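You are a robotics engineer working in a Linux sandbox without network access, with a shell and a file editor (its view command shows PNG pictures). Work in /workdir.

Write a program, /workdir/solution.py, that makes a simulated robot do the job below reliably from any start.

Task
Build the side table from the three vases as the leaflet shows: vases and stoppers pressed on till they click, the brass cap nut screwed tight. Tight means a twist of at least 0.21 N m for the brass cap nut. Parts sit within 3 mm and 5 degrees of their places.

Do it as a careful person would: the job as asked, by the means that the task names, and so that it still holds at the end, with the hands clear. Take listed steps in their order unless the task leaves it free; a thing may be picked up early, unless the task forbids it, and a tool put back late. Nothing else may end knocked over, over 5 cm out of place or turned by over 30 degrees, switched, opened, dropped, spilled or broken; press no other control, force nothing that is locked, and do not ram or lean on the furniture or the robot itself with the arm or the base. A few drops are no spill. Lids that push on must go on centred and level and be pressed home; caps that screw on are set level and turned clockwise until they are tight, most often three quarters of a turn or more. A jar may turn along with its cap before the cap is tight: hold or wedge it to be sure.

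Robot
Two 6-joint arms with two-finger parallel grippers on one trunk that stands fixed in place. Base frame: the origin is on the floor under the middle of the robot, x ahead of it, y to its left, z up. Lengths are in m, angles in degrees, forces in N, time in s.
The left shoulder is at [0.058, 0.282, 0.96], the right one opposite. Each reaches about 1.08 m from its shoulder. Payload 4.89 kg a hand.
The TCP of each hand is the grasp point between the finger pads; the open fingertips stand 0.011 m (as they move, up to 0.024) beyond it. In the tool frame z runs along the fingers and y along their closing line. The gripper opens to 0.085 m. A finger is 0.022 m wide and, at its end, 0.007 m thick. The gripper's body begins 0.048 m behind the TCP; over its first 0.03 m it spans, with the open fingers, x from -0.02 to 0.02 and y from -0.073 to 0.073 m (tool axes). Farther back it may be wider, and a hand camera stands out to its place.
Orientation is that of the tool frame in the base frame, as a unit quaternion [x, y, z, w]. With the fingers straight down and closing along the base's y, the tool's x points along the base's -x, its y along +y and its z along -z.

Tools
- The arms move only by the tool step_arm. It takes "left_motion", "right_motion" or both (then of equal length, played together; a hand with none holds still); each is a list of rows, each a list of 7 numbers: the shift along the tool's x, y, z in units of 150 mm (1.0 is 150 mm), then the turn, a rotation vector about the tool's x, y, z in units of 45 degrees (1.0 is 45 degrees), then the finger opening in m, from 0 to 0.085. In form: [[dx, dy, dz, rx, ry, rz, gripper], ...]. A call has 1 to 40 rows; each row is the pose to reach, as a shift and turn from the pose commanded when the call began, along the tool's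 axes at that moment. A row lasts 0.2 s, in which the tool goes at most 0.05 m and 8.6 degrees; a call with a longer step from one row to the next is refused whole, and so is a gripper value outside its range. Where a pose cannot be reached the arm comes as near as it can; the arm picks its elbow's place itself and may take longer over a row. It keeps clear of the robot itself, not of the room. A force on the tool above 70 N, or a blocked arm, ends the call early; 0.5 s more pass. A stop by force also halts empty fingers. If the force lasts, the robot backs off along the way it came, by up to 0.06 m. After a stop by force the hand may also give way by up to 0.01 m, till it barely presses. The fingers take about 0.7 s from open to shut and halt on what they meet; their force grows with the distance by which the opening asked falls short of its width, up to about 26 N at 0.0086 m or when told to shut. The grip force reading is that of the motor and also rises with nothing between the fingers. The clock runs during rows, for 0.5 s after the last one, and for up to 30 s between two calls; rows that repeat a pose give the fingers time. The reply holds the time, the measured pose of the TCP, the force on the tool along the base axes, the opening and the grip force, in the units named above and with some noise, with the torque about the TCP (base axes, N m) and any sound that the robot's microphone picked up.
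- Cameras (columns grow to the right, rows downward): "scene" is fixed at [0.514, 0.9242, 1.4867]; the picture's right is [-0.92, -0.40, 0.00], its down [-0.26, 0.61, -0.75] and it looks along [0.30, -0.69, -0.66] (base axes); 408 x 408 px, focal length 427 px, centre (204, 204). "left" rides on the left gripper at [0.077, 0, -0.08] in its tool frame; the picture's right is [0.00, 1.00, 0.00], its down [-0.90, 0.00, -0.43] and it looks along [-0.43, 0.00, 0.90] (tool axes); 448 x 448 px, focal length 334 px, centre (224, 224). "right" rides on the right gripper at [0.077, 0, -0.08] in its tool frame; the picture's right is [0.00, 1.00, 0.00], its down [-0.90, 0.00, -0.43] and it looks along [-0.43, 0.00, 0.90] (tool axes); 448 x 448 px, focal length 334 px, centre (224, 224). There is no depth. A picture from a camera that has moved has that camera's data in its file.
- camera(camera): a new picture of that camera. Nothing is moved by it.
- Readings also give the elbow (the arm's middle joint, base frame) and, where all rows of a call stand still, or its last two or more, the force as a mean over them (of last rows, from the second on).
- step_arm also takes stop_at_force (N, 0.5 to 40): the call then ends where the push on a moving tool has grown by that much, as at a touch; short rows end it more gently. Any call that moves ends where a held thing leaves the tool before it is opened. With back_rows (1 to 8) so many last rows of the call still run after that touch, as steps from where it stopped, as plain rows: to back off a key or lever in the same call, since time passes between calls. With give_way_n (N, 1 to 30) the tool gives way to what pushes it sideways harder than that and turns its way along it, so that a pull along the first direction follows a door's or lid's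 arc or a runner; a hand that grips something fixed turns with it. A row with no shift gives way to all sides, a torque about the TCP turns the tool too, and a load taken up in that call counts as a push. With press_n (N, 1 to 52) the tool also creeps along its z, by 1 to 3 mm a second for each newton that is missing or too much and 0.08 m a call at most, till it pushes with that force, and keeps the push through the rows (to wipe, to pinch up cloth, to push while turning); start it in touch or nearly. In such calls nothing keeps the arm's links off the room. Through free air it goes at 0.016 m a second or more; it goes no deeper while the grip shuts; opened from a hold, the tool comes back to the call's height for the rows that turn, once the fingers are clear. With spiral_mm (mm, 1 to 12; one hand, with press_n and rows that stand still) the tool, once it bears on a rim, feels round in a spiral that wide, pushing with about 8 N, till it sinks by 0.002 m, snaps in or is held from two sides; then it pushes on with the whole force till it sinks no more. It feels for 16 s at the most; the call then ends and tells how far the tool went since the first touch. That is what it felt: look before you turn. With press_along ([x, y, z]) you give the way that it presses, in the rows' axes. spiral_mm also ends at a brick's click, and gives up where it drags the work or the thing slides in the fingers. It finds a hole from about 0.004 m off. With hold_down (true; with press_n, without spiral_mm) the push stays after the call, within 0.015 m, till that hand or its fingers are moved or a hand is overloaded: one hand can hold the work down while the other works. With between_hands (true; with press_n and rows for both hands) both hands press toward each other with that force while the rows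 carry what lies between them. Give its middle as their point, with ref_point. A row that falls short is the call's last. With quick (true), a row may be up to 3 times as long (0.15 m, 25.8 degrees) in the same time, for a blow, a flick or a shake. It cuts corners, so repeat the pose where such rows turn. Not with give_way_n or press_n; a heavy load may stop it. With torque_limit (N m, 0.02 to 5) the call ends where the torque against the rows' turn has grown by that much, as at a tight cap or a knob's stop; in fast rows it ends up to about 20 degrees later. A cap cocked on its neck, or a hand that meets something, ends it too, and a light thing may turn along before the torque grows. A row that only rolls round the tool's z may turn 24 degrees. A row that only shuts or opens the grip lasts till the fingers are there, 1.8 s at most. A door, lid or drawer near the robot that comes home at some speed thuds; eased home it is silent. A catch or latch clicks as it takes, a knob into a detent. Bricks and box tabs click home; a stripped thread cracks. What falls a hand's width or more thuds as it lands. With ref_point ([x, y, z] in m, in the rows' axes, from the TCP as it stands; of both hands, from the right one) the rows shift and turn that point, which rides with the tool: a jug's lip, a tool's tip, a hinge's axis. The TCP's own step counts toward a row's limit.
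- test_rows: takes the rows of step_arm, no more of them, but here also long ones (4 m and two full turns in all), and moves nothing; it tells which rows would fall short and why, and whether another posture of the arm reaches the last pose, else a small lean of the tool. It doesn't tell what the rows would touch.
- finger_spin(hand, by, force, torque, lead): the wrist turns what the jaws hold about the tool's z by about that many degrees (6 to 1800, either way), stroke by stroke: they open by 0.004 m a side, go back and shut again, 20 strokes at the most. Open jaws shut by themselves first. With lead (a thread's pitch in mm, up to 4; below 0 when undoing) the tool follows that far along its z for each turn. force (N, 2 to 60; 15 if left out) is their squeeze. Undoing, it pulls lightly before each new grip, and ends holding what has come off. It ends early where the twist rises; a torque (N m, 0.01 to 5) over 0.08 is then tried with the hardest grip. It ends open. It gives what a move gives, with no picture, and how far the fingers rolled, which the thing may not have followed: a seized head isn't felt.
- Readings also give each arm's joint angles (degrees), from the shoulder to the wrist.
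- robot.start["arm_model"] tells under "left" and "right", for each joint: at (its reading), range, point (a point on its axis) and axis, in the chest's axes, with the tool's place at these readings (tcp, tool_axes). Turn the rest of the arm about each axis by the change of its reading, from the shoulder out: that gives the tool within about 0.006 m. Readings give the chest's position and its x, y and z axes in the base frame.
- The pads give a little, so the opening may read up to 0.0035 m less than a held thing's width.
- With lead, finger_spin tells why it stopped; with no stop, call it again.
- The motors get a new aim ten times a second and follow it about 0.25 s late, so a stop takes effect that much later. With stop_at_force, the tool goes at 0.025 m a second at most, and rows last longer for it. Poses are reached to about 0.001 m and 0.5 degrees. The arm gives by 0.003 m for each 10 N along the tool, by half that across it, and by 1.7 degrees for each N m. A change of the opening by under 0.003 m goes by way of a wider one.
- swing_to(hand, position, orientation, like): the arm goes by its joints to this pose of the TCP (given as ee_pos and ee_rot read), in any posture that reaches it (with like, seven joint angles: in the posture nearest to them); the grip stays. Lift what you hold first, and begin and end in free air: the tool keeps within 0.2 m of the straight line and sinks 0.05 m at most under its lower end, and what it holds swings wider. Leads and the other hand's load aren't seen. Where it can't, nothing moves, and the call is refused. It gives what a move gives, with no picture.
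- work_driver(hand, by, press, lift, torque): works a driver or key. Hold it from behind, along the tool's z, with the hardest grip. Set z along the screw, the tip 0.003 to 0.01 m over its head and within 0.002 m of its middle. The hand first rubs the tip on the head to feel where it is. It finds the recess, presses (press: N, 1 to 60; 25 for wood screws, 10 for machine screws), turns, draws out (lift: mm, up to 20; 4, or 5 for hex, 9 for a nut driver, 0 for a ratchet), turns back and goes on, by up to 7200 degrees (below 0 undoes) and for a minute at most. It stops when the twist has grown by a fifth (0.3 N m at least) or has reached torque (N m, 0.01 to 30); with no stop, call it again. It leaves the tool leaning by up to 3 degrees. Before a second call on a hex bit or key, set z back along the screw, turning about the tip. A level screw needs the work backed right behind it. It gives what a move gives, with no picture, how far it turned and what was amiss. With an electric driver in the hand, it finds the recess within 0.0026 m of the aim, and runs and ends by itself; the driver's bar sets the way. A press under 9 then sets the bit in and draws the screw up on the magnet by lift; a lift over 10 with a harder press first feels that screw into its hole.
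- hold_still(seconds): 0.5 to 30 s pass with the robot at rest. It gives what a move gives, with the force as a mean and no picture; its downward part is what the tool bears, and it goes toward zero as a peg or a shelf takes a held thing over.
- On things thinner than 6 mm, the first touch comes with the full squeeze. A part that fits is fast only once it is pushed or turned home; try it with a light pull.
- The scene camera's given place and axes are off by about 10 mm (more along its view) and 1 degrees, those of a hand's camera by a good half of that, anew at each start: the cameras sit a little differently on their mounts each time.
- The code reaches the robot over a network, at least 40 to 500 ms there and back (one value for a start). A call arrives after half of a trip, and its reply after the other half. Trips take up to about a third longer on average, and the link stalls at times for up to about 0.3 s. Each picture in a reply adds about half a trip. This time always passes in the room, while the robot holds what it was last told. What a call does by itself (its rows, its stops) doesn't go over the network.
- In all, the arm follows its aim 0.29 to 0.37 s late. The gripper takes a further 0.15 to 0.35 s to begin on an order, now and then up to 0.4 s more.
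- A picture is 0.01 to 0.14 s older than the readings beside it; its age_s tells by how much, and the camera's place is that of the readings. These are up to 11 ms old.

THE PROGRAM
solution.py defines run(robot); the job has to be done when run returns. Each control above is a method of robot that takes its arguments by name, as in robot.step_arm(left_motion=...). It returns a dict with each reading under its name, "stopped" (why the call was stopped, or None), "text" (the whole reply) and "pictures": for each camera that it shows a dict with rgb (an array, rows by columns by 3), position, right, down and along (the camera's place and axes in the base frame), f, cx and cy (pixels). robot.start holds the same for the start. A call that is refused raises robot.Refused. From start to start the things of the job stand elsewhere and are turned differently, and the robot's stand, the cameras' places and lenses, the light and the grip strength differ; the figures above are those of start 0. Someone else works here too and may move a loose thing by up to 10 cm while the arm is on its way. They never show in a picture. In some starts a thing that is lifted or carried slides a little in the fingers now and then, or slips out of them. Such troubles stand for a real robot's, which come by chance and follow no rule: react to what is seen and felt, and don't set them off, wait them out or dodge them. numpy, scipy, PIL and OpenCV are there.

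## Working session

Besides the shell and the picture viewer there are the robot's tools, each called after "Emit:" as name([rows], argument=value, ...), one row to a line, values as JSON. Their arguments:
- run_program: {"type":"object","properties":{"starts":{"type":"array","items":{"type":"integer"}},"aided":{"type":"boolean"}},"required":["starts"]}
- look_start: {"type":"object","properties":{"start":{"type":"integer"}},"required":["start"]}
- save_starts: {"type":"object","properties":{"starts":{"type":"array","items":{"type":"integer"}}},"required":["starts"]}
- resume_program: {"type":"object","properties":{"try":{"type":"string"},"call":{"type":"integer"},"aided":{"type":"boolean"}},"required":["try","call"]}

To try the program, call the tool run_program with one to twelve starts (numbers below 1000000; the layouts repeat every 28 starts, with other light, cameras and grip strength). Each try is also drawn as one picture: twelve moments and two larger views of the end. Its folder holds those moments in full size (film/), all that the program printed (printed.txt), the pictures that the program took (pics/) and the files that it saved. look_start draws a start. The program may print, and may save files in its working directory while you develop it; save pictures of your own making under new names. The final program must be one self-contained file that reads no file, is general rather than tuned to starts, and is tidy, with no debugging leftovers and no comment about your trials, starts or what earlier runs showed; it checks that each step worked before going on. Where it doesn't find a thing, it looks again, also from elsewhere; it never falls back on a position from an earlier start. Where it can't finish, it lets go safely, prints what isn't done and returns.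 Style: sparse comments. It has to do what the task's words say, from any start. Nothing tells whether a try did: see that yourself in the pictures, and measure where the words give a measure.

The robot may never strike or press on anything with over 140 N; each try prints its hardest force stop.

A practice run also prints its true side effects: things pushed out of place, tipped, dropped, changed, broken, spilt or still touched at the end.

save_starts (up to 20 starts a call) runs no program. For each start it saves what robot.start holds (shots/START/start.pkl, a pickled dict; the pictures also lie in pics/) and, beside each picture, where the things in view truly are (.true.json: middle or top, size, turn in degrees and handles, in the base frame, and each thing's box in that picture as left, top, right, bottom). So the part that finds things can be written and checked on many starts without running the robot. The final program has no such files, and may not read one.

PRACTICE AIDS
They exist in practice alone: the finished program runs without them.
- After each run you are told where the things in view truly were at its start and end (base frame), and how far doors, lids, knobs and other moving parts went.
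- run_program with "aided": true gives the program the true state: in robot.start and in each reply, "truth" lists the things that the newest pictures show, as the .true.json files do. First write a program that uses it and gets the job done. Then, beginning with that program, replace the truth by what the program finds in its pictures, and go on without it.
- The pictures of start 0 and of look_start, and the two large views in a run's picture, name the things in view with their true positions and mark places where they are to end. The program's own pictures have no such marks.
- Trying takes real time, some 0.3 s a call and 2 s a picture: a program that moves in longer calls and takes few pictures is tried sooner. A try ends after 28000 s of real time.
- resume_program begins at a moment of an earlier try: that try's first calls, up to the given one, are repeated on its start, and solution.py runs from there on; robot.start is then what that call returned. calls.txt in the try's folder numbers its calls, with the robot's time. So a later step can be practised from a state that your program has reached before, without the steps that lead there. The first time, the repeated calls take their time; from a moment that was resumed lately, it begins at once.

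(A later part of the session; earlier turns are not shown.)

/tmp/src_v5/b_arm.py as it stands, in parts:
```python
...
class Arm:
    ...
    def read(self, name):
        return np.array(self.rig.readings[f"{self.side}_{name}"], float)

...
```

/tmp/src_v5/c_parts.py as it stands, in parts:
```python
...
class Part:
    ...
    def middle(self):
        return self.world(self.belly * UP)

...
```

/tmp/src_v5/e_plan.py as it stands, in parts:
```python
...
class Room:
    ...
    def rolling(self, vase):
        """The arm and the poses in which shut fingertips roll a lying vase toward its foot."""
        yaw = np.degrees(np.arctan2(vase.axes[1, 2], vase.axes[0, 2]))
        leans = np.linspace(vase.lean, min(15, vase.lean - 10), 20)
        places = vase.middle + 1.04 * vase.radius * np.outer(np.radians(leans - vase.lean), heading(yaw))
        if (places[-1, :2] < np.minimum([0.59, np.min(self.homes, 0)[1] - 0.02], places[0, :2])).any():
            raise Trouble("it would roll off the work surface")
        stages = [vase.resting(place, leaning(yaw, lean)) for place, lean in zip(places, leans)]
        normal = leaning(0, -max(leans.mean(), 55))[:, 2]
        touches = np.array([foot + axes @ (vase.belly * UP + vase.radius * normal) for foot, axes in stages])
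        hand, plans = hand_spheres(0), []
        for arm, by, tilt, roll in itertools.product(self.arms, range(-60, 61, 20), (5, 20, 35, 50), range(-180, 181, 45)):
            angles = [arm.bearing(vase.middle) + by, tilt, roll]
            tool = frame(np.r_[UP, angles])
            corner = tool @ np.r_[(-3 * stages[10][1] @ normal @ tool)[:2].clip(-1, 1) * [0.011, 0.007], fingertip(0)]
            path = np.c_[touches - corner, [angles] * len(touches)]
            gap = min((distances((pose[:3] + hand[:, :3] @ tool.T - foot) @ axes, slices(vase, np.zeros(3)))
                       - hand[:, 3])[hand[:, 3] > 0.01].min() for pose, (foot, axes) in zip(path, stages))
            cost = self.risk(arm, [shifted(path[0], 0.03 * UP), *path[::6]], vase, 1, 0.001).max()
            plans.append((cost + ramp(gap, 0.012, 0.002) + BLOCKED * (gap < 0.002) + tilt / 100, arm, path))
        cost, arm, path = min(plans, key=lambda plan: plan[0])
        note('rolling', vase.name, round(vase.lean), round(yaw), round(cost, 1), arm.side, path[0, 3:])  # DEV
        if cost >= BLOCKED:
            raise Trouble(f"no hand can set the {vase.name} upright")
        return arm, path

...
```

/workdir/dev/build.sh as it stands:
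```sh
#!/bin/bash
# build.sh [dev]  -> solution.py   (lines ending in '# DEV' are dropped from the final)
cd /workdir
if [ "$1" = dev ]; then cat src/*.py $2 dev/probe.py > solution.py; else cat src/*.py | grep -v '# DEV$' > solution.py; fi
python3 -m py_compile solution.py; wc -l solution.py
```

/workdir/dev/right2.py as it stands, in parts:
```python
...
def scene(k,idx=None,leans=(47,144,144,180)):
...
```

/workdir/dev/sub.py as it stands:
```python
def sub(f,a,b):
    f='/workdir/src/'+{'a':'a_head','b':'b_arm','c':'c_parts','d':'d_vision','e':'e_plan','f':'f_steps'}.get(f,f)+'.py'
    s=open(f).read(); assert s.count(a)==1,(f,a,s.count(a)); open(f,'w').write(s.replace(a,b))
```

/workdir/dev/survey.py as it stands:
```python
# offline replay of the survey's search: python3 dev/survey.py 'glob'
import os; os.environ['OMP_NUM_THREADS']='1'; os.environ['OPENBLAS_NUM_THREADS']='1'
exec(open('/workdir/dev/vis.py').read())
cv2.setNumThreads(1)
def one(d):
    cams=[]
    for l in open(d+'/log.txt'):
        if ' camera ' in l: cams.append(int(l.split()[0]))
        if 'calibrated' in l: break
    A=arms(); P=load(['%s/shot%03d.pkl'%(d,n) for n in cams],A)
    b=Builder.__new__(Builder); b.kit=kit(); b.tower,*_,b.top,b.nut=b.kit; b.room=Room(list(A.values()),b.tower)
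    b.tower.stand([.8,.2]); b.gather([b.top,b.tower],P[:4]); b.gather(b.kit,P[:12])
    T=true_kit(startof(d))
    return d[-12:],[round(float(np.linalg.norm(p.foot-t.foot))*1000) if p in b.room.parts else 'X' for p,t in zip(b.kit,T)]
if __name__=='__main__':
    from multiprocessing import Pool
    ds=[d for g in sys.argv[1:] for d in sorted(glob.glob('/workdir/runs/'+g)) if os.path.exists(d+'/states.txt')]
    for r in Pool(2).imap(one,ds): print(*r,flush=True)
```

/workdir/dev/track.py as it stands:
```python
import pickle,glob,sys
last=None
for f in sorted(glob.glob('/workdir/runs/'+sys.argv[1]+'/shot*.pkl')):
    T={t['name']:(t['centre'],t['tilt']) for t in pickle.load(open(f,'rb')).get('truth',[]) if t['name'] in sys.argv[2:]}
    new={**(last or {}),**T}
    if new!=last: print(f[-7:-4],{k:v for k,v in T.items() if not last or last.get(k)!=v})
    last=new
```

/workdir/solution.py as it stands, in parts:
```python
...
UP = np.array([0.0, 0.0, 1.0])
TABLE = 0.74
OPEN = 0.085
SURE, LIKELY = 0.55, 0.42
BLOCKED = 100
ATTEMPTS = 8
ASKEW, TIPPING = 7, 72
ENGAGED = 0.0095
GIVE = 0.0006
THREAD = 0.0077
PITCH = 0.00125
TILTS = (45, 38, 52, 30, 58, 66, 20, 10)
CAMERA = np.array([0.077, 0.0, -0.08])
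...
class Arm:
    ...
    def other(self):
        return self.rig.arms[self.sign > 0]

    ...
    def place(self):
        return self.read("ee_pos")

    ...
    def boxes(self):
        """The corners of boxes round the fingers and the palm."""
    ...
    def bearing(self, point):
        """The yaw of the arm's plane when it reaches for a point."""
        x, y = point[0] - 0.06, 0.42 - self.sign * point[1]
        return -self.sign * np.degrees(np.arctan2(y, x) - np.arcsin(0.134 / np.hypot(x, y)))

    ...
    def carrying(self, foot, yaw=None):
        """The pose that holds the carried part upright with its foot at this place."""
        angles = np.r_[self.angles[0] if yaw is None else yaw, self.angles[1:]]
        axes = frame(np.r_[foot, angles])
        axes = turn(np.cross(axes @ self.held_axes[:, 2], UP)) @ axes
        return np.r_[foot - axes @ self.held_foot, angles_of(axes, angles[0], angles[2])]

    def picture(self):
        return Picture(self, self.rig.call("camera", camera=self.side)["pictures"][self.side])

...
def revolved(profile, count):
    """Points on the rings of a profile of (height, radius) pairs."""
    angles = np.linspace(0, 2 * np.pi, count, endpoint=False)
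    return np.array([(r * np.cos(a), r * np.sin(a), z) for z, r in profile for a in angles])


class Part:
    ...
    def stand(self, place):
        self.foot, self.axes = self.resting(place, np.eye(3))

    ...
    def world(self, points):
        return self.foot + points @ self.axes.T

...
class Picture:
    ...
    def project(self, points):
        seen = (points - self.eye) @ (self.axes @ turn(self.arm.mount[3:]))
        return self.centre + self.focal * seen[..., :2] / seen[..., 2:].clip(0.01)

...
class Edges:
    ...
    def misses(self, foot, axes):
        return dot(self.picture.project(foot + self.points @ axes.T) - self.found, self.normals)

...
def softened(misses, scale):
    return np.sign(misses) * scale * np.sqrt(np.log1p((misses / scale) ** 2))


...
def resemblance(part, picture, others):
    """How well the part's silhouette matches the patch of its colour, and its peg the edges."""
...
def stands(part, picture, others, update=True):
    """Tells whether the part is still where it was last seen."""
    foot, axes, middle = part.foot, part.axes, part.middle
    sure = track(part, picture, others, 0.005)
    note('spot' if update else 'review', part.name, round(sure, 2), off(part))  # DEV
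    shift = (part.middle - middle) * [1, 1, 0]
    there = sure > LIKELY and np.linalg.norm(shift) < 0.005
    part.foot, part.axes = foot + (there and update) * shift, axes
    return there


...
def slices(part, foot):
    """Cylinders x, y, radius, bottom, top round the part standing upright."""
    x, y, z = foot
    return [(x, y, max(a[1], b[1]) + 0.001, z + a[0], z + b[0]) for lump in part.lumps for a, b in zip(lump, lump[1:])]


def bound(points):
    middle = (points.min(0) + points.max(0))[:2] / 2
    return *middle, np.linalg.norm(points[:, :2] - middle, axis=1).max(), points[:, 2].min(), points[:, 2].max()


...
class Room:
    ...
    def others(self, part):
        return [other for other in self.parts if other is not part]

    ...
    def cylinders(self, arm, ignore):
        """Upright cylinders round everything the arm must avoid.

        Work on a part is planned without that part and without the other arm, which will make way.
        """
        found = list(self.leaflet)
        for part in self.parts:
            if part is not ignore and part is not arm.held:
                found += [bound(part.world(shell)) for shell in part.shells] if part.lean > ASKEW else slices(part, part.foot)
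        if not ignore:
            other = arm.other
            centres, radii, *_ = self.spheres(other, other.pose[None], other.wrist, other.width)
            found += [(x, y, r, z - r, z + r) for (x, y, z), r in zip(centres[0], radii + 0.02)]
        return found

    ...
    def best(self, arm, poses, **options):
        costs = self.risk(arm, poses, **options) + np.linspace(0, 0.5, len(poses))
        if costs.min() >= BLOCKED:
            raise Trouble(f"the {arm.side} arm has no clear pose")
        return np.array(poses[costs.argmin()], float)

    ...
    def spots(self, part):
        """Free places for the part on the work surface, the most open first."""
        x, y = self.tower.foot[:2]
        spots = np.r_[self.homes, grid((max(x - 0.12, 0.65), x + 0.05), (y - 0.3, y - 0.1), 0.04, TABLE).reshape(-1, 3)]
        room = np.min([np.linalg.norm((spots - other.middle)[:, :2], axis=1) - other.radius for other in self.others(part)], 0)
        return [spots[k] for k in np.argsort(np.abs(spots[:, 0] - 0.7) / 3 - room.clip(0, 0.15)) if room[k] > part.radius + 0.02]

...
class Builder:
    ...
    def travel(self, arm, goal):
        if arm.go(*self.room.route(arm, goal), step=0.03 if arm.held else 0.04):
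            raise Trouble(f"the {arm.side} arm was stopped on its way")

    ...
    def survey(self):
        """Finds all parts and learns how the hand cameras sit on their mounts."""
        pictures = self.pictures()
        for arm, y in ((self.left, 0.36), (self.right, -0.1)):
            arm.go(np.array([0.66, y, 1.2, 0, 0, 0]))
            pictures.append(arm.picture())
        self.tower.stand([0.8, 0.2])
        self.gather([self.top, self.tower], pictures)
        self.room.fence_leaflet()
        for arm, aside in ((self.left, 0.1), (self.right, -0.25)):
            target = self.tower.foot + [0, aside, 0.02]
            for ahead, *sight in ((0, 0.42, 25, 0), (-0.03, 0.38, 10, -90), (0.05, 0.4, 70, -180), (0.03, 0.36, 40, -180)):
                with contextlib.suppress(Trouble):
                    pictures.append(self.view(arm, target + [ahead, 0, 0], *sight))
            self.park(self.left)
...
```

```bash
cd /workdir && for d in runs/029* runs/03[2-6]*; do r=$(grep -E '# (found [a-z]+ vase|rolling|TROUBLE (it would|no hand can set the [a-z]+ vase|it does not stand))' $d/log.txt | sed -E 's/.*found ([a-z])[a-z]+ vase ([0-9]+).*/\1\2/; s/.*rolling.*/R/; s/.*it would.*/EDGE/; s/.*no hand.*/NOHAND/; s/.*does not.*/NOT/' | tr '\n' ' ' | cut -c1-100); case "$r" in *R*|*EDGE*) echo ${d: -12} $r;; esac; done; cat dev/right2.py
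```

```text
/029_start17 w105 R w76 R w0 t104 R t85 R t0 y105 R y104 R y104 R y104 NOT y105 R y104 R y104 R y104 NOT
/029_start19 t0 t106 R t105 R t105 R t106 NOT t105 R t85 R t0 y104 R y76 R y0
/029_start26 t104 R t92 R t0 y104 R y104 R y75 R y0
032_start216 t103 R t106 R t0
033_start223 w0 w106 R w106 R w106 R w106 R
033_start227 t106 R t0
033_start229 t0 t105 R t0 t0 y0
034_start220 w105 t0 R w108 R w106 R w106 NOT w106 y0 R w105 R w106 R w127 NOT w127 R NOHAND w126 R NOHAND w127 R
034_start221 w99 R w99 R w99 R w99 NOT w99 R w99 R w99 R w81 NOT w81 R w0 t0
034_start224 w0 t0 y105 R y0
034_start234 t102 R t0
034_start235 w106 R NOHAND w106 R NOHAND w106 R NOHAND w106 R NOHAND w106 R NOHAND
034_start237 t106 R t0
036_start251 w0 y80 R y0
036_start253 w60 R w0
036_start256 w0 t107 R t0 y0
import os; os.environ['OMP_NUM_THREADS']='1'; os.environ['OPENBLAS_NUM_THREADS']='1'
exec(open('/workdir/dev/vis.py').read())
import warnings; warnings.simplefilter('ignore')
def scene(k,idx=None,leans=(47,144,144,180)):
    rng=np.random.default_rng(k); T=layout(k%28); K=kit()
    for p in K: p.stand(np.array(T[TN.get(p.name,p.name)]['centre']))
    A=arms(); r=A['left'].rig.readings
    for a in A.values():
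        r.update({a.side+'_ee_pos':[.52,.05+.55*a.sign,1.15],a.side+'_ee_rot':[0,1,0,0],a.side+'_grip_width':.085,a.side+'_joint angles':[0,0,0,90,90,90,0]})
    R=Room(tuple(A.values()),K[0]); R.parts=list(K); R.homes=[p.foot for p in K if p.side]; R.fence_leaflet()
    i=idx or rng.choice([2,2,4,6]); part=K[i]
    for p in K[1:i]: K[0].join(p); R.parts.remove(p)
    lean=rng.choice(leans); home=part.foot
    while True:
        part.foot,part.axes=part.resting(home+rng.normal(0,.04,3),leaning(rng.uniform(0,360),lean))
        pts=np.concatenate([part.world(s) for s in part.shells])
        if part.middle[0]>.58 and part.middle[1]>np.min(R.homes,0)[1]-.02 and distances(pts,[c for o in R.others(part) for c in slices(o,o.foot)]).min()>0: break
    return R,part
def one(k):
    R,part=scene(k); seq=[round(part.lean)]; t=time.time()
    for _ in range(4):
        try: arm,angles,lean=R.righting(part)
        except Trouble: seq.append('X'); break
        seq.append(round(lean))
        if lean==0: break
        axes=frame(np.r_[UP,angles]); hold=part.axes.T@axes
        pose=R.landing(arm,part,hold,R.spots(part)[:NS],lean)[1]
        ax=frame(pose)@hold.T; yaw=np.degrees(np.arctan2(ax[1,2],ax[0,2]))
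        part.foot,part.axes=part.resting(pose[:3]+setback(part)*frame(pose)[:,2],leaning(yaw,part.side if lean<90 else 144))
    return tuple(seq),time.time()-t
NS=12
if __name__=='__main__':
    from multiprocessing import Pool; import collections
    out=Pool(2).map(one,range(int(sys.argv[1])))
    print(sorted(collections.Counter(o[0] for o in out).items(),key=str),np.mean([o[1] for o in out]), [k for k,o in enumerate(out) if o[0][-1]])
```

```bash
cd /workdir && python3 dev/track.py 034_start235 'white vase' | tail -1; cat > /tmp/a.py <<'E'
__name__='x'; exec(open('/workdir/dev/right2.py').read())
src=open('/workdir/src/e_plan.py').read()
import collections
for v in ('(5, 20, 35, 50)','(5, 20, 35, 50, 65)'):
    exec(src.replace('(5, 20, 35, 50)',v)); out=[]
    for k in range(60):
        R,part=scene(k,[1,3,5][k%3],(106,))
        try: R.rolling(part); out.append('ok')
        except Trouble as t: out.append(str(t)[:8]+(' far' if part.middle[0]>.95 else ''))
    print(v,collections.Counter(out))
E
OMP_NUM_THREADS=1 timeout 560 python3 /tmp/a.py
```

```text
055 {'white vase': ([1.014, -0.062, 0.789], 106)}
(5, 20, 35, 50) Counter({'ok': 47, 'no hand  far': 7, 'no hand ': 3, 'it would': 3})
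(5, 20, 35, 50, 65) Counter({'ok': 47, 'no hand  far': 7, 'no hand ': 3, 'it would': 3})
```

```bash
cd /workdir && cat > /tmp/e.py <<'E'
exec(open('dev/sub.py').read())
sub('a','''TABLE = 0.74
''','''TABLE = 0.74
FIRST_LOOK = (0.8, 0.2)
''')
sub('f','self.tower.stand([0.8, 0.2])','self.tower.stand(FIRST_LOOK)')
sub('a','''SURE, LIKELY = 0.55, 0.42
''','''SURE, LIKELY = 0.55, 0.42  # shares of an outline that a picture bears out
''')
sub('a','''GIVE = 0.0006
THREAD = 0.0077
PITCH = 0.00125
''','''GIVE = 0.0006  # m per N
THREAD, PITCH = 0.0077, 0.00125
''')
sub('d','''    """Tells whether the part is still where it was last seen."""''','''    """Tells whether the part is still where it was last seen; with update, corrects its place."""''')
E
python3 /tmp/e.py; dev/build.sh; python3 -m pyflakes solution.py 2>&1 | head; grep -nE "note\(|off\(|state\(|SHORT|DEV|open\(|truth" solution.py; grep -n "#" solution.py; awk 'length>125' solution.py | wc -l; python3 - <<'E'
import ast,re
s=open('/workdir/solution.py').read(); t=ast.parse(s)
names=[n.name for n in ast.walk(t) if isinstance(n,(ast.FunctionDef,ast.ClassDef))]+[x.id for n in t.body if isinstance(n,ast.Assign) for x in ast.walk(n.targets[0]) if isinstance(x,ast.Name)]
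print([n for n in names if len(re.findall(r'\b'+n+r'\b',s))<2])
E
awk 'length>125 {print FILENAME": "FNR": "$0}' src/*.py | grep -v DEV
```

```text
1459 solution.py
python3.13: No module named pyflakes
847:    def standoff(self, part, yaw):
856:                  for foot in (seat + 0.012 * UP, seat + 0.05 * UP, self.standoff(part, yaw))] for yaw in yaws]
1321:                self.travel(arm, arm.carrying(self.room.standoff(part, yaw), yaw))
16:SURE, LIKELY = 0.55, 0.42  # shares of an outline that a picture bears out
21:GIVE = 0.0006  # m per N
982:    # Getting about
1007:    # Looking
1060:        # Glare can turn any stopper white, so the white one is sought last.
1170:    # Picking up and putting down
1281:    # Fitting
1331:        # The fingers may rest on the part below, so they take hold higher up to press again.
1439:                    # A weak grip slips on the nut before the ample twist is reached.
5
[]
src/d_vision.py: 23:         self.fingers = [box for box in arm.boxes() + arm.other.boxes() if ((box - self.place) @ self.axes[:, 2]).min() > 0.02]
src/d_vision.py: 138:         contrast = (picture.contrast(pixels, normals, 1.2) - picture.contrast(pixels, normals[:, ::-1] * [1, -1], 1.2)).clip(0)
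src/e_plan.py: 90:                 found += [bound(part.world(shell)) for shell in part.shells] if part.lean > ASKEW else slices(part, part.foot)
src/e_plan.py: 195:         room = np.min([np.linalg.norm((spots - other.middle)[:, :2], axis=1) - other.radius for other in self.others(part)], 0)
src/e_plan.py: 196:         return [spots[k] for k in np.argsort(np.abs(spots[:, 0] - 0.7) / 3 - room.clip(0, 0.15)) if room[k] > part.radius + 0.02]
```

```bash
cd /workdir && awk 'length>120 && length<=125 {print FILENAME": "$0}' src/*.py | grep -v DEV
```

```text
src/d_vision.py:     inside, outside = (picture.project(feet[..., None, :] + revolved([(part.belly, k * part.radius) for k in rings], 12))
src/d_vision.py:                         for yaw in np.linspace(0, 360, 2 + int(24 * np.sin(np.radians(lean))))[1:]] for least in (15, 105))
src/d_vision.py:                     fits.append((sure + sum(resemblance(part, picture, others) for picture in seen), part.foot, part.axes))
src/d_vision.py:         return np.concatenate([values, *(e.weights * softened(e.misses(e.part.foot, e.part.axes), scale) for e in edges)])
src/e_plan.py:         poses = [[shifted(grasp_pose(part, foot, yaw, tilt, roll), rise * UP) for rise in (0, 0.05, 0.15)] for yaw in yaws]
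src/e_plan.py:         """The cost and the best pose for setting the part down at this lean; hold gives the tool's axes in the part's."""
src/e_plan.py:         for arm, by, tilt, roll in itertools.product(self.arms, range(-60, 61, 20), (5, 20, 35, 50), range(-180, 181, 45)):
src/f_steps.py:             for ahead, *sight in ((0, 0.42, 25, 0), (-0.03, 0.38, 10, -90), (0.05, 0.4, 70, -180), (0.03, 0.36, 40, -180)):
src/f_steps.py:             self.travel(left, self.room.best(left, [left.carrying(over, left.bearing(over) - by) for by in (10, 20, 0, 30)]))
```

```bash
cd /workdir && cat > /tmp/e.py <<'E'
exec(open('dev/sub.py').read())
sub('d','''arm.other.boxes() if ((box''','''arm.other.boxes()
                        if ((box''')
sub('d','''        contrast = (picture.contrast(pixels, normals, 1.2) - picture.contrast(pixels, normals[:, ::-1] * [1, -1], 1.2)).clip(0)
''','''        tangents = normals[:, ::-1] * [1, -1]
        contrast = (picture.contrast(pixels, normals, 1.2) - picture.contrast(pixels, tangents, 1.2)).clip(0)
''')
sub('d','''    inside, outside = (picture.project(feet[..., None, :] + revolved([(part.belly, k * part.radius) for k in rings], 12))
                       for rings in ((0.6, 0.85), (1.3,)))
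''','''    rings = revolved([(part.belly, share * part.radius) for share in (0.6, 0.85, 1.3)], 12)
    inside, outside = np.split(picture.project(feet[..., None, :] + rings), [24], -2)
''')
sub('d','''                        for yaw in np.linspace(0, 360, 2 + int(24 * np.sin(np.radians(lean))))[1:]] for least in (15, 105))''',
'''                        for yaw in np.linspace(0, 360, 2 + int(24 * np.sin(np.radians(lean))))[1:]]
                       for least in (15, 105))''')
sub('d','''                    fits.append((sure + sum(resemblance(part, picture, others) for picture in seen), part.foot, part.axes))
''','''                    match = sum(resemblance(part, picture, others) for picture in seen)
                    fits.append((sure + match, part.foot, part.axes))
''')
sub('d','''        return np.concatenate([values, *(e.weights * softened(e.misses(e.part.foot, e.part.axes), scale) for e in edges)])
''','''        misses = [e.weights * softened(e.misses(e.part.foot, e.part.axes), scale) for e in edges]
        return np.concatenate([values, *misses])
''')
sub('e','''            if part is not ignore and part is not arm.held:
                found += [bound(part.world(shell)) for shell in part.shells] if part.lean > ASKEW else slices(part, part.foot)
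''','''            if part not in (ignore, arm.held):
                fallen = part.lean > ASKEW
                found += [bound(part.world(shell)) for shell in part.shells] if fallen else slices(part, part.foot)
''')
sub('e','''        room = np.min([np.linalg.norm((spots - other.middle)[:, :2], axis=1) - other.radius for other in self.others(part)], 0)
        return [spots[k] for k in np.argsort(np.abs(spots[:, 0] - 0.7) / 3 - room.clip(0, 0.15)) if room[k] > part.radius + 0.02]
''','''        room = np.min([np.hypot(*(spots - other.middle).T[:2]) - other.radius for other in self.others(part)], 0)
        order = np.argsort(np.abs(spots[:, 0] - 0.7) / 3 - room.clip(0, 0.15))
        return [spots[k] for k in order if room[k] > part.radius + 0.02]
''')
sub('e','''rise * UP) for rise in (0, 0.05, 0.15)] for yaw in yaws]''','''rise * UP) for rise in (0, 0.05, 0.15)]
                 for yaw in yaws]''')
sub('e','''"""The cost and the best pose for setting the part down at this lean; hold gives the tool's axes in the part's."""''','''"""The cost and the best pose to set the part down at this lean; hold is the tool's axes in the part's."""''')
sub('e','''        for arm, by, tilt, roll in itertools.product(self.arms, range(-60, 61, 20), (5, 20, 35, 50), range(-180, 181, 45)):
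''','''        options = itertools.product(self.arms, range(-60, 61, 20), (5, 20, 35, 50), range(-180, 181, 45))
        for arm, by, tilt, roll in options:
''')
sub('f','''(-0.03, 0.38, 10, -90), (0.05, 0.4, 70, -180)''','''(-0.03, 0.38, 10, -90),
                                  (0.05, 0.4, 70, -180)''')
sub('f','''            self.travel(left, self.room.best(left, [left.carrying(over, left.bearing(over) - by) for by in (10, 20, 0, 30)]))
''','''            poses = [left.carrying(over, left.bearing(over) - by) for by in (10, 20, 0, 30)]
            self.travel(left, self.room.best(left, poses))
''')
E
python3 /tmp/e.py; dev/build.sh; awk 'length>120' solution.py | wc -l; python3 dev/survey.py 035_start240 035_start241; python3 dev/kin2.py 12,20; python3 dev/finds.py 036_start253; python3 dev/right2.py 4; cp solution.py dev/keep/solution_v039.py; cp -r src /tmp/src_v6
```

```text
1470 solution.py
0
035_start240 [7, 12, 11, 9, 10, 3, 9, 5, 7]
035_start241 [3, 3, 4, 2, 2, 1, 3, 4, 1]
12 base [73. 17.] top [73. 45.] relay 
20 base [72. 18.] top [74. 45.] relay 
   036_start253 63 white vase     true  61 first (1.0, 60.0, 1.6) then (60, 1.6) True 26s 
   036_start253 78 white vase     true   0 first (1.0, 0.0, 0.5) then (0, 0.3) True 32s 
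   036_start253 126 white stopper  true   0 first (1.0, 0.0, 0.5) then (0, 0.5) True 10s 
   036_start253 210 teal stopper   true   0 first (1.0, 0.0, 0.9) then (0, 0.6) True 7s 
   036_start253 292 yellow stopper true 131 first (1.0, 129.0, 1.6) then (130, 0.7) True 7s 
   036_start253 318 yellow stopper true  54 first (1.0, 58.0, 0.5) then (55, 0.3) True 6s 
   036_start253 344 yellow stopper true   0 first (1.0, 0.0, 0.6) then (0, 0.5) True 7s 
[((144, 53, 0), 2), ((144, 72, 0), 1), ((47, 0), 1)] 4.621600687503815 []
```

Emit:
run_program(starts=[308,309,310,311,312,313,314,315,316,317,318,319])

```text
start 308: the program ran to its end; ended at 790 s after 355 calls; force stops 0; side effects: none; picture: runs/039_start308/film.png
truly, at the start (base frame, m): round table base middle [0.822, 0.285, 0.763], turned -102.0 degrees; oak table top middle [0.75, 0.55, 0.796], turned -90.0 degrees; white vase middle [0.882, 0.056, 0.806], turned -89.0 degrees; white stopper middle [0.64, 0.049, 0.762], turned -59.0 degrees; teal vase middle [0.853, -0.084, 0.799], turned 159.0 degrees; teal stopper middle [0.732, -0.081, 0.762], turned 115.0 degrees; yellow vase middle [0.751, 0.089, 0.792], turned -8.0 degrees; yellow stopper middle [0.644, -0.047, 0.764], turned 60.0 degrees; brass cap nut middle [0.658, 0.134, 0.748], turned -55.0 degrees
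truly, at the end (base frame, m): round table base middle [0.822, 0.285, 0.763], turned -102.0 degrees; oak table top middle [0.822, 0.286, 1.163], turned -100.0 degrees; white vase middle [0.822, 0.285, 0.834], turned -74.0 degrees; white stopper middle [0.822, 0.285, 0.908], turned -37.0 degrees; teal vase middle [0.822, 0.285, 0.971], turned -177.0 degrees; teal stopper middle [0.822, 0.285, 1.037], turned 143.0 degrees; yellow vase middle [0.822, 0.285, 1.094], turned 8.0 degrees; yellow stopper middle [0.822, 0.285, 1.155], turned 88.0 degrees; brass cap nut middle [0.822, 0.285, 1.178], turned -76.0 degrees
The cap nut holds a twist of 0.34 N m.
The side table is built.

start 309: the program ran to its end; ended at 981 s after 456 calls; force stops 0; side effects: none; picture: runs/039_start309/film.png
truly, at the start (base frame, m): round table base middle [0.814, 0.074, 0.763], turned -81.0 degrees; oak table top middle [0.75, 0.35, 0.796], turned -90.0 degrees; white vase middle [0.855, -0.119, 0.806], turned -93.0 degrees; white stopper middle [0.633, -0.267, 0.762], turned -35.0 degrees; teal vase middle [0.951, -0.273, 0.799], turned 118.0 degrees; teal stopper middle [0.73, -0.231, 0.762], turned 149.0 degrees; yellow vase middle [0.735, -0.115, 0.792], turned -90.0 degrees; yellow stopper middle [0.831, -0.256, 0.764], turned 33.0 degrees; brass cap nut middle [0.65, -0.155, 0.748], turned 43.0 degrees; leaflet middle [1.029, 0.231, 0.887], turned -89.0 degrees
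truly, at the end (base frame, m): round table base middle [0.812, 0.072, 0.763], turned -81.0 degrees; oak table top middle [0.813, 0.073, 1.163], turned -116.0 degrees; white vase middle [0.812, 0.072, 0.834], turned -82.0 degrees; white stopper middle [0.812, 0.072, 0.908], turned -9.0 degrees; teal vase middle [0.812, 0.072, 0.971], turned 141.0 degrees; teal stopper middle [0.812, 0.072, 1.037], turned 171.0 degrees; yellow vase middle [0.812, 0.072, 1.094], turned -76.0 degrees; yellow stopper middle [0.812, 0.072, 1.155], turned 54.0 degrees; brass cap nut middle [0.813, 0.072, 1.178], turned 25.0 degrees; short teal ray middle [0.661, 0.731, 0.746], turned -87.0 degrees
teal stopper: it is not where it was
The cap nut holds a twist of 0.29 N m.
The side table is built.

start 310: the program ran to its end; ended at 795 s after 378 calls; force stops 0; side effects: none; picture: runs/039_start310/film.png
truly, at the start (base frame, m): round table base middle [0.794, 0.219, 0.763], turned -86.0 degrees; oak table top middle [0.75, 0.5, 0.796], turned -90.0 degrees; white vase middle [0.929, 0.021, 0.806], turned -76.0 degrees; white stopper middle [0.645, -0.055, 0.762], turned -124.0 degrees; teal vase middle [0.914, -0.145, 0.799], turned 43.0 degrees; teal stopper middle [0.743, -0.086, 0.762], turned 78.0 degrees; yellow vase middle [0.763, 0.04, 0.792], turned -90.0 degrees; yellow stopper middle [0.649, -0.188, 0.764], turned 6.0 degrees; brass cap nut middle [0.645, 0.066, 0.748], turned 119.0 degrees
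truly, at the end (base frame, m): round table base middle [0.795, 0.219, 0.763], turned -86.0 degrees; oak table top middle [0.795, 0.219, 1.163], turned -106.0 degrees; white vase middle [0.795, 0.219, 0.834], turned -61.0 degrees; white stopper middle [0.795, 0.219, 0.908], turned -100.0 degrees; teal vase middle [0.795, 0.219, 0.971], turned 67.0 degrees; teal stopper middle [0.795, 0.219, 1.037], turned 95.0 degrees; yellow vase middle [0.795, 0.219, 1.094], turned -76.0 degrees; yellow stopper middle [0.795, 0.219, 1.155], turned 35.0 degrees; brass cap nut middle [0.795, 0.219, 1.178], turned 97.0 degrees
yellow stopper: it did not click home
The cap nut holds a twist of 0.35 N m.
The side table is built.

start 311: the program ran to its end; ended at 852 s after 385 calls; force stops 0; side effects: none; picture: runs/039_start311/film.png
truly, at the start (base frame, m): round table base middle [0.859, 0.177, 0.763], turned -88.0 degrees; oak table top middle [0.8, 0.45, 0.796], turned -90.0 degrees; white vase middle [0.986, -0.015, 0.806], turned -107.0 degrees; white stopper middle [0.793, -0.135, 0.762], turned -116.0 degrees; teal vase middle [0.938, -0.188, 0.799], turned -117.0 degrees; teal stopper middle [0.798, -0.227, 0.762], turned 167.0 degrees; yellow vase middle [0.677, -0.035, 0.792], turned -17.0 degrees; yellow stopper middle [0.698, -0.155, 0.764], turned -178.0 degrees; brass cap nut middle [0.704, 0.17, 0.748], turned -111.0 degrees
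truly, at the end (base frame, m): round table base middle [0.858, 0.178, 0.763], turned -89.0 degrees; oak table top middle [0.859, 0.179, 1.163], turned -107.0 degrees; white vase middle [0.858, 0.178, 0.834], turned -94.0 degrees; white stopper middle [0.858, 0.178, 0.908], turned -60.0 degrees; teal vase middle [0.858, 0.178, 0.971], turned -94.0 degrees; teal stopper middle [0.858, 0.178, 1.037], turned -169.0 degrees; yellow vase middle [0.858, 0.178, 1.094], turned 2.0 degrees; yellow stopper middle [0.858, 0.178, 1.155], turned -153.0 degrees; brass cap nut middle [0.858, 0.178, 1.178], turned -143.0 degrees
The cap nut holds a twist of 0.33 N m.
The side table is built.

start 312: the program ran to its end; ended at 1027 s after 435 calls; force stops 0; side effects: none; picture: runs/039_start312/film.png
truly, at the start (base frame, m): round table base middle [0.814, 0.13, 0.763], turned -75.0 degrees; oak table top middle [0.75, 0.4, 0.796], turned -90.0 degrees; white vase middle [0.86, -0.075, 0.806], turned -96.0 degrees; white stopper middle [0.729, -0.18, 0.762], turned -70.0 degrees; teal vase middle [0.998, -0.206, 0.799], turned 167.0 degrees; teal stopper middle [0.818, -0.268, 0.762], turned -151.0 degrees; yellow vase middle [0.735, -0.065, 0.792], turned -90.0 degrees; yellow stopper middle [0.646, -0.174, 0.764], turned 26.0 degrees; brass cap nut middle [0.847, -0.179, 0.748], turned -26.0 degrees
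truly, at the end (base frame, m): round table base middle [0.813, 0.127, 0.763], turned -76.0 degrees; oak table top middle [0.813, 0.128, 1.163], turned -112.0 degrees; white vase middle [0.813, 0.127, 0.834], turned -84.0 degrees; white stopper middle [0.813, 0.127, 0.908], turned -50.0 degrees; teal vase middle [0.813, 0.127, 0.971], turned -170.0 degrees; teal stopper middle [0.813, 0.127, 1.037], turned -125.0 degrees; yellow stopper middle [0.813, 0.127, 1.155], turned 47.0 degrees; brass cap nut middle [0.813, 0.127, 1.178], turned -41.0 degrees
cap nut: it slipped out of the fingers
cap nut: it slipped out of the fingers
The cap nut holds a twist of 0.33 N m.
The side table is built.

start 313: the program ran to its end; ended at 771 s after 359 calls; force stops 0; side effects: none; picture: runs/039_start313/film.png
truly, at the start (base frame, m): round table base middle [0.772, 0.217, 0.763], turned -81.0 degrees; oak table top middle [0.75, 0.5, 0.796], turned -90.0 degrees; white vase middle [0.975, 0.01, 0.806], turned 178.0 degrees; white stopper middle [0.769, -0.084, 0.762], turned 23.0 degrees; teal vase middle [0.928, -0.125, 0.799], turned -88.0 degrees; teal stopper middle [0.667, -0.176, 0.762], turned 153.0 degrees; yellow vase middle [0.747, 0.033, 0.792], turned -98.0 degrees; yellow stopper middle [0.607, 0.23, 0.764], turned 92.0 degrees; brass cap nut middle [0.643, -0.032, 0.748], turned 135.0 degrees; leaflet middle [0.992, 0.3, 0.887], turned -87.0 degrees
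truly, at the end (base frame, m): round table base middle [0.772, 0.217, 0.763], turned -81.0 degrees; oak table top middle [0.773, 0.217, 1.163], turned -106.0 degrees; white vase middle [0.772, 0.217, 0.834], turned -166.0 degrees; white stopper middle [0.772, 0.217, 0.908], turned 41.0 degrees; teal vase middle [0.772, 0.217, 0.971], turned -62.0 degrees; teal stopper middle [0.772, 0.217, 1.037], turned -174.0 degrees; yellow vase middle [0.772, 0.217, 1.094], turned -87.0 degrees; yellow stopper middle [0.772, 0.217, 1.155], turned 93.0 degrees; brass cap nut middle [0.772, 0.217, 1.178], turned 123.0 degrees
The cap nut holds a twist of 0.36 N m.
The side table is built.

start 314: the program ran to its end; ended at 925 s after 379 calls; force stops 0; side effects: none; picture: runs/039_start314/film.png
truly, at the start (base frame, m): round table base middle [0.808, 0.081, 0.763], turned -90.0 degrees; oak table top middle [0.75, 0.35, 0.796], turned -90.0 degrees; white vase middle [0.961, -0.123, 0.806], turned -102.0 degrees; white stopper middle [0.657, -0.282, 0.762], turned -56.0 degrees; teal vase middle [0.855, -0.288, 0.799], turned -87.0 degrees; teal stopper middle [0.739, -0.242, 0.762], turned -94.0 degrees; yellow vase middle [0.739, -0.122, 0.792], turned -87.0 degrees; yellow stopper middle [0.635, -0.145, 0.764], turned 79.0 degrees; brass cap nut middle [0.861, -0.155, 0.748], turned 175.0 degrees
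truly, at the end (base frame, m): round table base middle [0.808, 0.082, 0.763], turned -90.0 degrees; oak table top middle [0.808, 0.083, 1.163], turned -116.0 degrees; white vase middle [0.808, 0.082, 0.834], turned -88.0 degrees; yellow stopper middle [0.808, 0.082, 1.155], turned 96.0 degrees; brass cap nut middle [0.808, 0.082, 1.178], turned 122.0 degrees
yellow vase: it is not where it was
The cap nut holds a twist of 0.34 N m.
The side table is built.

start 315: the program ran to its end; ended at 835 s after 397 calls; force stops 0; side effects: none; picture: runs/039_start315/film.png
truly, at the start (base frame, m): round table base middle [0.807, 0.063, 0.763], turned -87.0 degrees; oak table top middle [0.8, 0.35, 0.796], turned -90.0 degrees; white vase middle [0.967, -0.134, 0.806], turned -91.0 degrees; white stopper middle [0.805, -0.218, 0.762], turned -107.0 degrees; teal vase middle [0.955, -0.267, 0.799], turned 107.0 degrees; teal stopper middle [0.772, -0.344, 0.762], turned -173.0 degrees; yellow vase middle [0.787, -0.121, 0.792], turned -91.0 degrees; yellow stopper middle [0.704, -0.328, 0.764], turned -91.0 degrees; brass cap nut middle [0.705, -0.202, 0.748], turned -113.0 degrees
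truly, at the end (base frame, m): round table base middle [0.808, 0.062, 0.763], turned -88.0 degrees; oak table top middle [0.809, 0.063, 1.163], turned -117.0 degrees; white vase middle [0.808, 0.062, 0.834], turned -73.0 degrees; white stopper middle [0.808, 0.062, 0.908], turned -118.0 degrees; teal vase middle [0.808, 0.062, 0.971], turned 121.0 degrees; teal stopper middle [0.808, 0.062, 1.037], turned -145.0 degrees; yellow vase middle [0.808, 0.062, 1.094], turned -76.0 degrees; yellow stopper middle [0.808, 0.062, 1.155], turned -66.0 degrees; brass cap nut middle [0.808, 0.062, 1.178], turned -128.0 degrees
The cap nut holds a twist of 0.32 N m.
The side table is built.

start 316: the program ran to its end; ended at 889 s after 353 calls; force stops 0; side effects: none; picture: runs/039_start316/film.png
truly, at the start (base frame, m): round table base middle [0.784, 0.277, 0.763], turned -93.0 degrees; oak table top middle [0.75, 0.55, 0.796], turned -90.0 degrees; white vase middle [0.947, 0.072, 0.806], turned -74.0 degrees; white stopper middle [0.645, -0.084, 0.762], turned -11.0 degrees; teal vase middle [0.887, -0.087, 0.799], turned 100.0 degrees; teal stopper middle [0.763, -0.05, 0.762], turned 107.0 degrees; yellow vase middle [0.735, 0.092, 0.792], turned -83.0 degrees; yellow stopper middle [0.616, 0.17, 0.764], turned -107.0 degrees; brass cap nut middle [0.627, -0.012, 0.748], turned 128.0 degrees
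truly, at the end (base frame, m): round table base middle [0.784, 0.277, 0.763], turned -94.0 degrees; oak table top middle [0.784, 0.277, 1.163], turned -101.0 degrees; white vase middle [0.784, 0.277, 0.834], turned -64.0 degrees; white stopper middle [0.784, 0.277, 0.908], turned 19.0 degrees; teal vase middle [0.784, 0.277, 0.971], turned 123.0 degrees; teal stopper middle [0.784, 0.277, 1.037], turned 125.0 degrees; yellow vase middle [0.784, 0.277, 1.094], turned -68.0 degrees; yellow stopper middle [0.784, 0.277, 1.155], turned -102.0 degrees; brass cap nut middle [0.784, 0.277, 1.178], turned 118.0 degrees
The cap nut holds a twist of 0.34 N m.
The side table is built.

start 317: the program ran to its end; ended at 917 s after 374 calls; force stops 0; side effects: none; picture: runs/039_start317/film.png
truly, at the start (base frame, m): round table base middle [0.735, 0.075, 0.763], turned -87.0 degrees; oak table top middle [0.75, 0.35, 0.796], turned -90.0 degrees; white vase middle [0.983, -0.084, 0.806], turned -60.0 degrees; white stopper middle [0.752, -0.21, 0.762], turned -84.0 degrees; teal vase middle [0.854, -0.231, 0.799], turned 96.0 degrees; teal stopper middle [0.741, -0.313, 0.762], turned 179.0 degrees; yellow vase middle [0.661, -0.118, 0.792], turned -88.0 degrees; yellow stopper middle [0.625, -0.246, 0.764], turned -88.0 degrees; brass cap nut middle [0.682, -0.317, 0.748], turned 179.0 degrees
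truly, at the end (base frame, m): oak table top middle [0.734, 0.076, 1.163], turned -117.0 degrees; yellow vase middle [0.735, 0.076, 1.094], turned -74.0 degrees; yellow stopper middle [0.735, 0.076, 1.155], turned -64.0 degrees; brass cap nut middle [0.735, 0.076, 1.178], turned 167.0 degrees
yellow vase: it is not where it was
The cap nut holds a twist of 0.37 N m.
The side table is built.

start 318: the program ran to its end; ended at 948 s after 386 calls; force stops 0; side effects: none; picture: runs/039_start318/film.png
truly, at the start (base frame, m): round table base middle [0.755, 0.122, 0.763], turned -76.0 degrees; oak table top middle [0.75, 0.4, 0.796], turned -90.0 degrees; white vase middle [0.857, -0.1, 0.806], turned 93.0 degrees; white stopper middle [0.743, -0.16, 0.762], turned -102.0 degrees; teal vase middle [0.882, -0.245, 0.799], turned -2.0 degrees; teal stopper middle [0.779, -0.262, 0.762], turned -105.0 degrees; yellow vase middle [0.735, -0.065, 0.792], turned -90.0 degrees; yellow stopper middle [0.651, -0.137, 0.764], turned -4.0 degrees; brass cap nut middle [0.648, -0.222, 0.748], turned 25.0 degrees; leaflet middle [0.974, 0.231, 0.887], turned -88.0 degrees
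truly, at the end (base frame, m): round table base middle [0.755, 0.121, 0.763], turned -76.0 degrees; oak table top middle [0.755, 0.12, 1.163], turned -114.0 degrees; white vase middle [0.755, 0.121, 0.834], turned 105.0 degrees; white stopper middle [0.755, 0.121, 0.908], turned -138.0 degrees; teal vase middle [0.755, 0.121, 0.971], turned 23.0 degrees; teal stopper middle [0.755, 0.121, 1.037], turned -78.0 degrees; yellow vase middle [0.755, 0.121, 1.094], turned -74.0 degrees; yellow stopper middle [0.755, 0.121, 1.155], turned 16.0 degrees; brass cap nut middle [0.755, 0.121, 1.178], turned 15.0 degrees
The cap nut holds a twist of 0.32 N m.
The side table is built.

start 319: the program ran to its end; ended at 840 s after 362 calls; force stops 0; side effects: none; picture: runs/039_start319/film.png
truly, at the start (base frame, m): round table base middle [0.772, 0.128, 0.763], turned -97.0 degrees; oak table top middle [0.75, 0.4, 0.796], turned -90.0 degrees; white vase middle [0.947, -0.08, 0.806], turned -69.0 degrees; white stopper middle [0.649, -0.07, 0.762], turned -9.0 degrees; teal vase middle [0.903, -0.234, 0.799], turned -31.0 degrees; teal stopper middle [0.747, -0.178, 0.762], turned -178.0 degrees; yellow vase middle [0.769, -0.066, 0.792], turned -116.0 degrees; yellow stopper middle [0.666, -0.265, 0.764], turned -42.0 degrees; brass cap nut middle [0.637, -0.165, 0.748], turned -141.0 degrees; leaflet middle [1.0, 0.231, 0.887], turned -98.0 degrees
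truly, at the end (base frame, m): round table base middle [0.771, 0.128, 0.763], turned -98.0 degrees; oak table top middle [0.77, 0.129, 1.163], turned -112.0 degrees; white vase middle [0.771, 0.128, 0.834], turned -53.0 degrees; yellow stopper middle [0.771, 0.128, 1.155], turned -15.0 degrees; brass cap nut middle [0.771, 0.128, 1.178], turned -153.0 degrees
The cap nut holds a twist of 0.38 N m.
The side table is built.
```

```bash
cd /workdir; ls runs/039_start310; sed -n '185,245p' runs/039_start310/calls.txt | cut -c1-140
```

```text
calls.txt
film
film.png
pics
printed.txt
solution.py
185 362.9 s step_arm
186 364.6 s step_arm
187 366.1 s step_arm
188 369.7 s step_arm
189 372.8 s step_arm
190 372.8 s camera
191 375.5 s step_arm
192 378.9 s step_arm
193 382.0 s step_arm
194 382.0 s camera
195 384.8 s step_arm
196 384.8 s camera
197 387.6 s step_arm
198 387.6 s camera
199 390.0 s step_arm
200 391.9 s step_arm
201 395.4 s step_arm
202 398.5 s step_arm
203 402.4 s step_arm
204 402.5 s camera
205 402.6 s camera
206 405.5 s step_arm
207 405.6 s camera
208 405.9 s camera
209 409.5 s step_arm
210 410.9 s step_arm
211 412.4 s step_arm
212 413.9 s step_arm
213 415.4 s step_arm
214 417.0 s step_arm
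215 418.1 s step_arm
216 420.4 s step_arm
217 422.0 s step_arm
218 423.5 s step_arm
219 425.0 s step_arm
220 427.4 s step_arm
221 429.9 s step_arm
222 431.4 s step_arm
223 435.5 s step_arm
224 437.6 s step_arm
225 437.7 s camera
226 440.0 s step_arm
227 441.1 s step_arm
228 443.8 s step_arm
229 446.1 s step_arm
230 447.6 s step_arm
231 449.0 s step_arm
232 450.5 s step_arm
233 452.0 s step_arm
234 453.5 s step_arm
235 455.2 s step_arm
236 456.7 s step_arm
237 459.6 s step_arm
238 459.6 s camera
239 463.0 s step_arm
240 467.1 s swing_to
241 470.1 s step_arm
242 474.8 s step_arm
243 474.9 s camera
244 477.1 s step_arm
245 477.2 s camera
```

View /workdir/runs/039_start310/film.png

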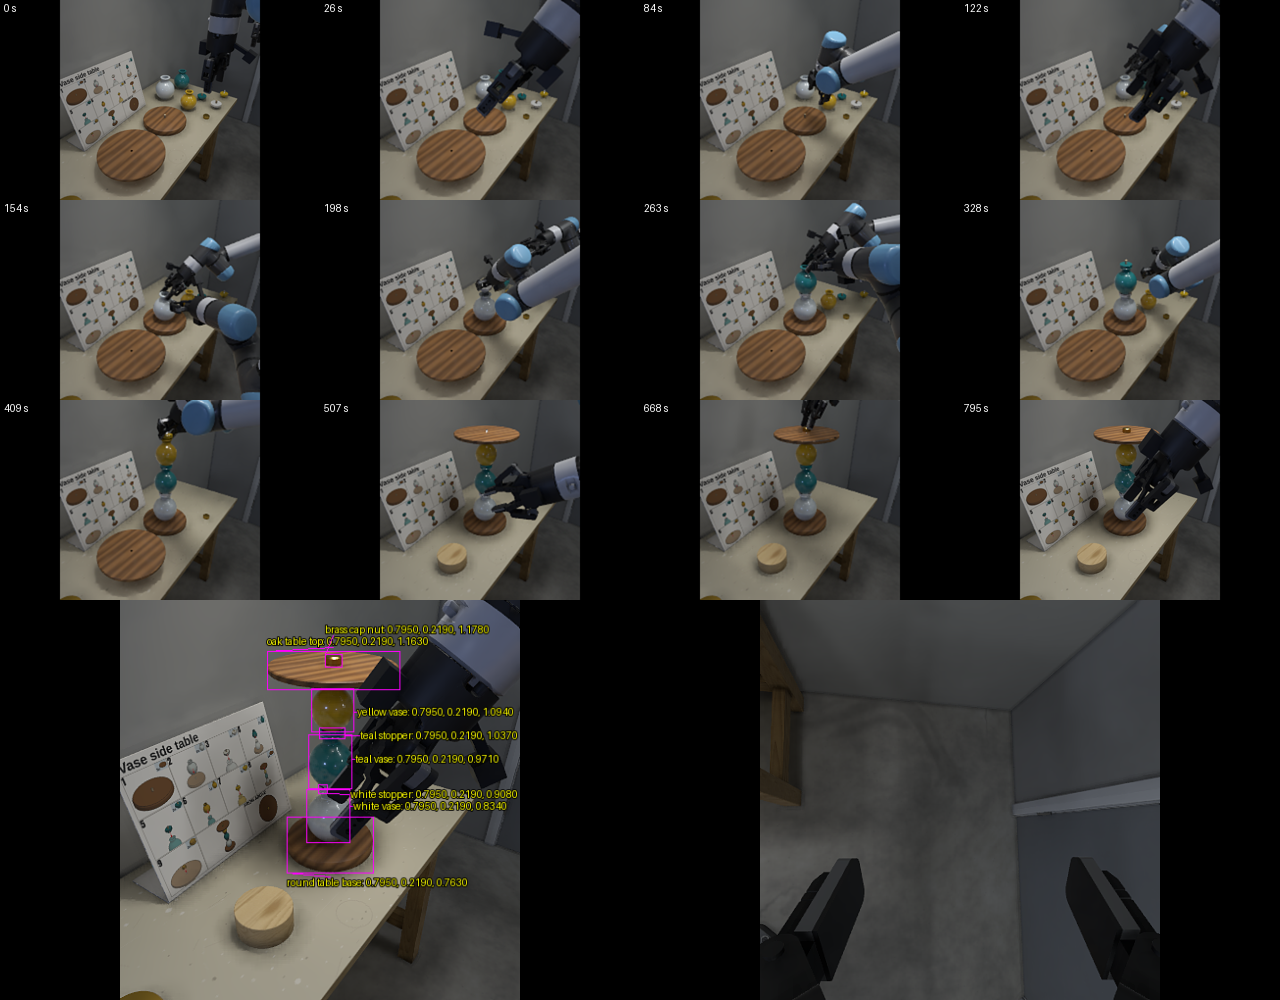

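```bash
cd /workdir && cat > solution.py <<'E'
import numpy as np
from scipy.spatial.transform import Rotation
def run(robot):
    def p(r): print(r['clock'], *[(s, r[s+'_ee_pos'], r[s+'_force'], r[s+'_grip_width']) for s in ('left','right') if s+'_ee_pos' in r], r.get('heard'), r.get('stopped'))
    r = robot.start; p(r)
    s = 'left' if r['left_grip_width'] < r.get('right_grip_width', 1) else 'right'
    p(robot.step_arm(**{s+'_motion': [[0,0,0,0,0,0,.072]]*2}))
    up = Rotation.from_quat(r[s+'_ee_rot']).as_matrix()[2]
    p(robot.step_arm(**{s+'_motion': [[*map(float, up*k/.15),0,0,0,.072] for k in (.015,.03,.045,.045)]}))
E
```

```text
(no output)
```

Emit:
resume_program(try="039_start310", call=219)

```text
start 310: the program ran to its end; ended at 429 s after 2 calls; force stops 0; side effects: none; picture: runs/040_start310/film.png
truly, at the start (base frame, m): round table base middle [0.794, 0.219, 0.763], turned -86.0 degrees; oak table top middle [0.75, 0.5, 0.796], turned -90.0 degrees; white vase middle [0.929, 0.021, 0.806], turned -76.0 degrees; white stopper middle [0.645, -0.055, 0.762], turned -124.0 degrees; teal vase middle [0.914, -0.145, 0.799], turned 43.0 degrees; teal stopper middle [0.743, -0.086, 0.762], turned 78.0 degrees; yellow vase middle [0.763, 0.04, 0.792], turned -90.0 degrees; yellow stopper middle [0.649, -0.188, 0.764], turned 6.0 degrees; brass cap nut middle [0.645, 0.066, 0.748], turned 119.0 degrees
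truly, at the end (base frame, m): round table base middle [0.794, 0.219, 0.763], turned -86.0 degrees; oak table top middle [0.75, 0.5, 0.796], turned -90.0 degrees; white vase middle [0.794, 0.219, 0.834], turned -61.0 degrees; white stopper middle [0.794, 0.219, 0.908], turned -100.0 degrees; teal vase middle [0.794, 0.219, 0.971], turned 67.0 degrees; teal stopper middle [0.794, 0.219, 1.037], turned 95.0 degrees; yellow vase middle [0.794, 0.219, 1.094], turned -76.0 degrees; yellow stopper middle [0.794, 0.219, 1.155], turned 37.0 degrees; brass cap nut middle [0.645, 0.066, 0.748], turned 119.0 degrees; leaflet middle [1.014, 0.367, 0.887], turned -87.0 degrees
425.0 ('left', [0.7888, 0.2212, 1.1653], [1.0, -1.0, 14.8], 0.0451) ('right', [0.7041, 0.0446, 1.3036], [-0.3, 0.5, -0.2], 0.0847) None None
427.1 ('left', [0.7888, 0.2212, 1.1653], [-0.2, -0.5, -0.5], 0.0729) ('right', [0.7045, 0.0448, 1.3033], [0.0, 0.5, 0.4], 0.0847) None None
428.6 ('left', [0.7903, 0.2213, 1.2032], [0.0, 0.7, -0.3], 0.0729) ('right', [0.7045, 0.0448, 1.3033], [-0.9, -0.6, 0.4], 0.0847) None None
```

```bash
cd /workdir && cp solution.py /tmp/peek.py && dev/build.sh && cmp solution.py dev/keep/solution_v039.py
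```

```text
1470 solution.py
```

```bash
cd /workdir && cp /tmp/peek.py solution.py
```

```text
(no output)
```

Emit:
resume_program(try="039_start310", call=220)

```text
start 310: the program ran to its end; ended at 431 s after 2 calls; force stops 0; side effects: none; picture: runs/041_start310/film.png
truly, at the start (base frame, m): round table base middle [0.794, 0.219, 0.763], turned -86.0 degrees; oak table top middle [0.75, 0.5, 0.796], turned -90.0 degrees; white vase middle [0.929, 0.021, 0.806], turned -76.0 degrees; white stopper middle [0.645, -0.055, 0.762], turned -124.0 degrees; teal vase middle [0.914, -0.145, 0.799], turned 43.0 degrees; teal stopper middle [0.743, -0.086, 0.762], turned 78.0 degrees; yellow vase middle [0.763, 0.04, 0.792], turned -90.0 degrees; yellow stopper middle [0.649, -0.188, 0.764], turned 6.0 degrees; brass cap nut middle [0.645, 0.066, 0.748], turned 119.0 degrees
truly, at the end (base frame, m): round table base middle [0.794, 0.219, 0.763], turned -86.0 degrees; oak table top middle [0.75, 0.5, 0.796], turned -90.0 degrees; white vase middle [0.794, 0.219, 0.834], turned -61.0 degrees; white stopper middle [0.794, 0.219, 0.908], turned -100.0 degrees; teal vase middle [0.794, 0.219, 0.971], turned 67.0 degrees; teal stopper middle [0.794, 0.219, 1.037], turned 95.0 degrees; yellow vase middle [0.794, 0.219, 1.094], turned -76.0 degrees; yellow stopper middle [0.794, 0.219, 1.156], turned 35.0 degrees; brass cap nut middle [0.645, 0.066, 0.748], turned 119.0 degrees; leaflet middle [1.014, 0.367, 0.887], turned -87.0 degrees
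427.4 ('left', [0.7897, 0.2208, 1.1654], [1.2, -0.6, 0.1], 0.0451) ('right', [0.7047, 0.0448, 1.3032], [-0.3, 0.5, -0.2], 0.0847) None None
429.9 ('left', [0.7896, 0.2206, 1.1658], [-0.2, -0.5, -0.5], 0.0729) ('right', [0.7045, 0.0448, 1.3033], [0.7, -0.3, -0.2], 0.0847) pop None
431.4 ('left', [0.7884, 0.2207, 1.2117], [0.0, 0.7, -0.3], 0.0729) ('right', [0.7046, 0.0448, 1.3033], [-0.9, -0.6, 0.4], 0.0847) None None
```

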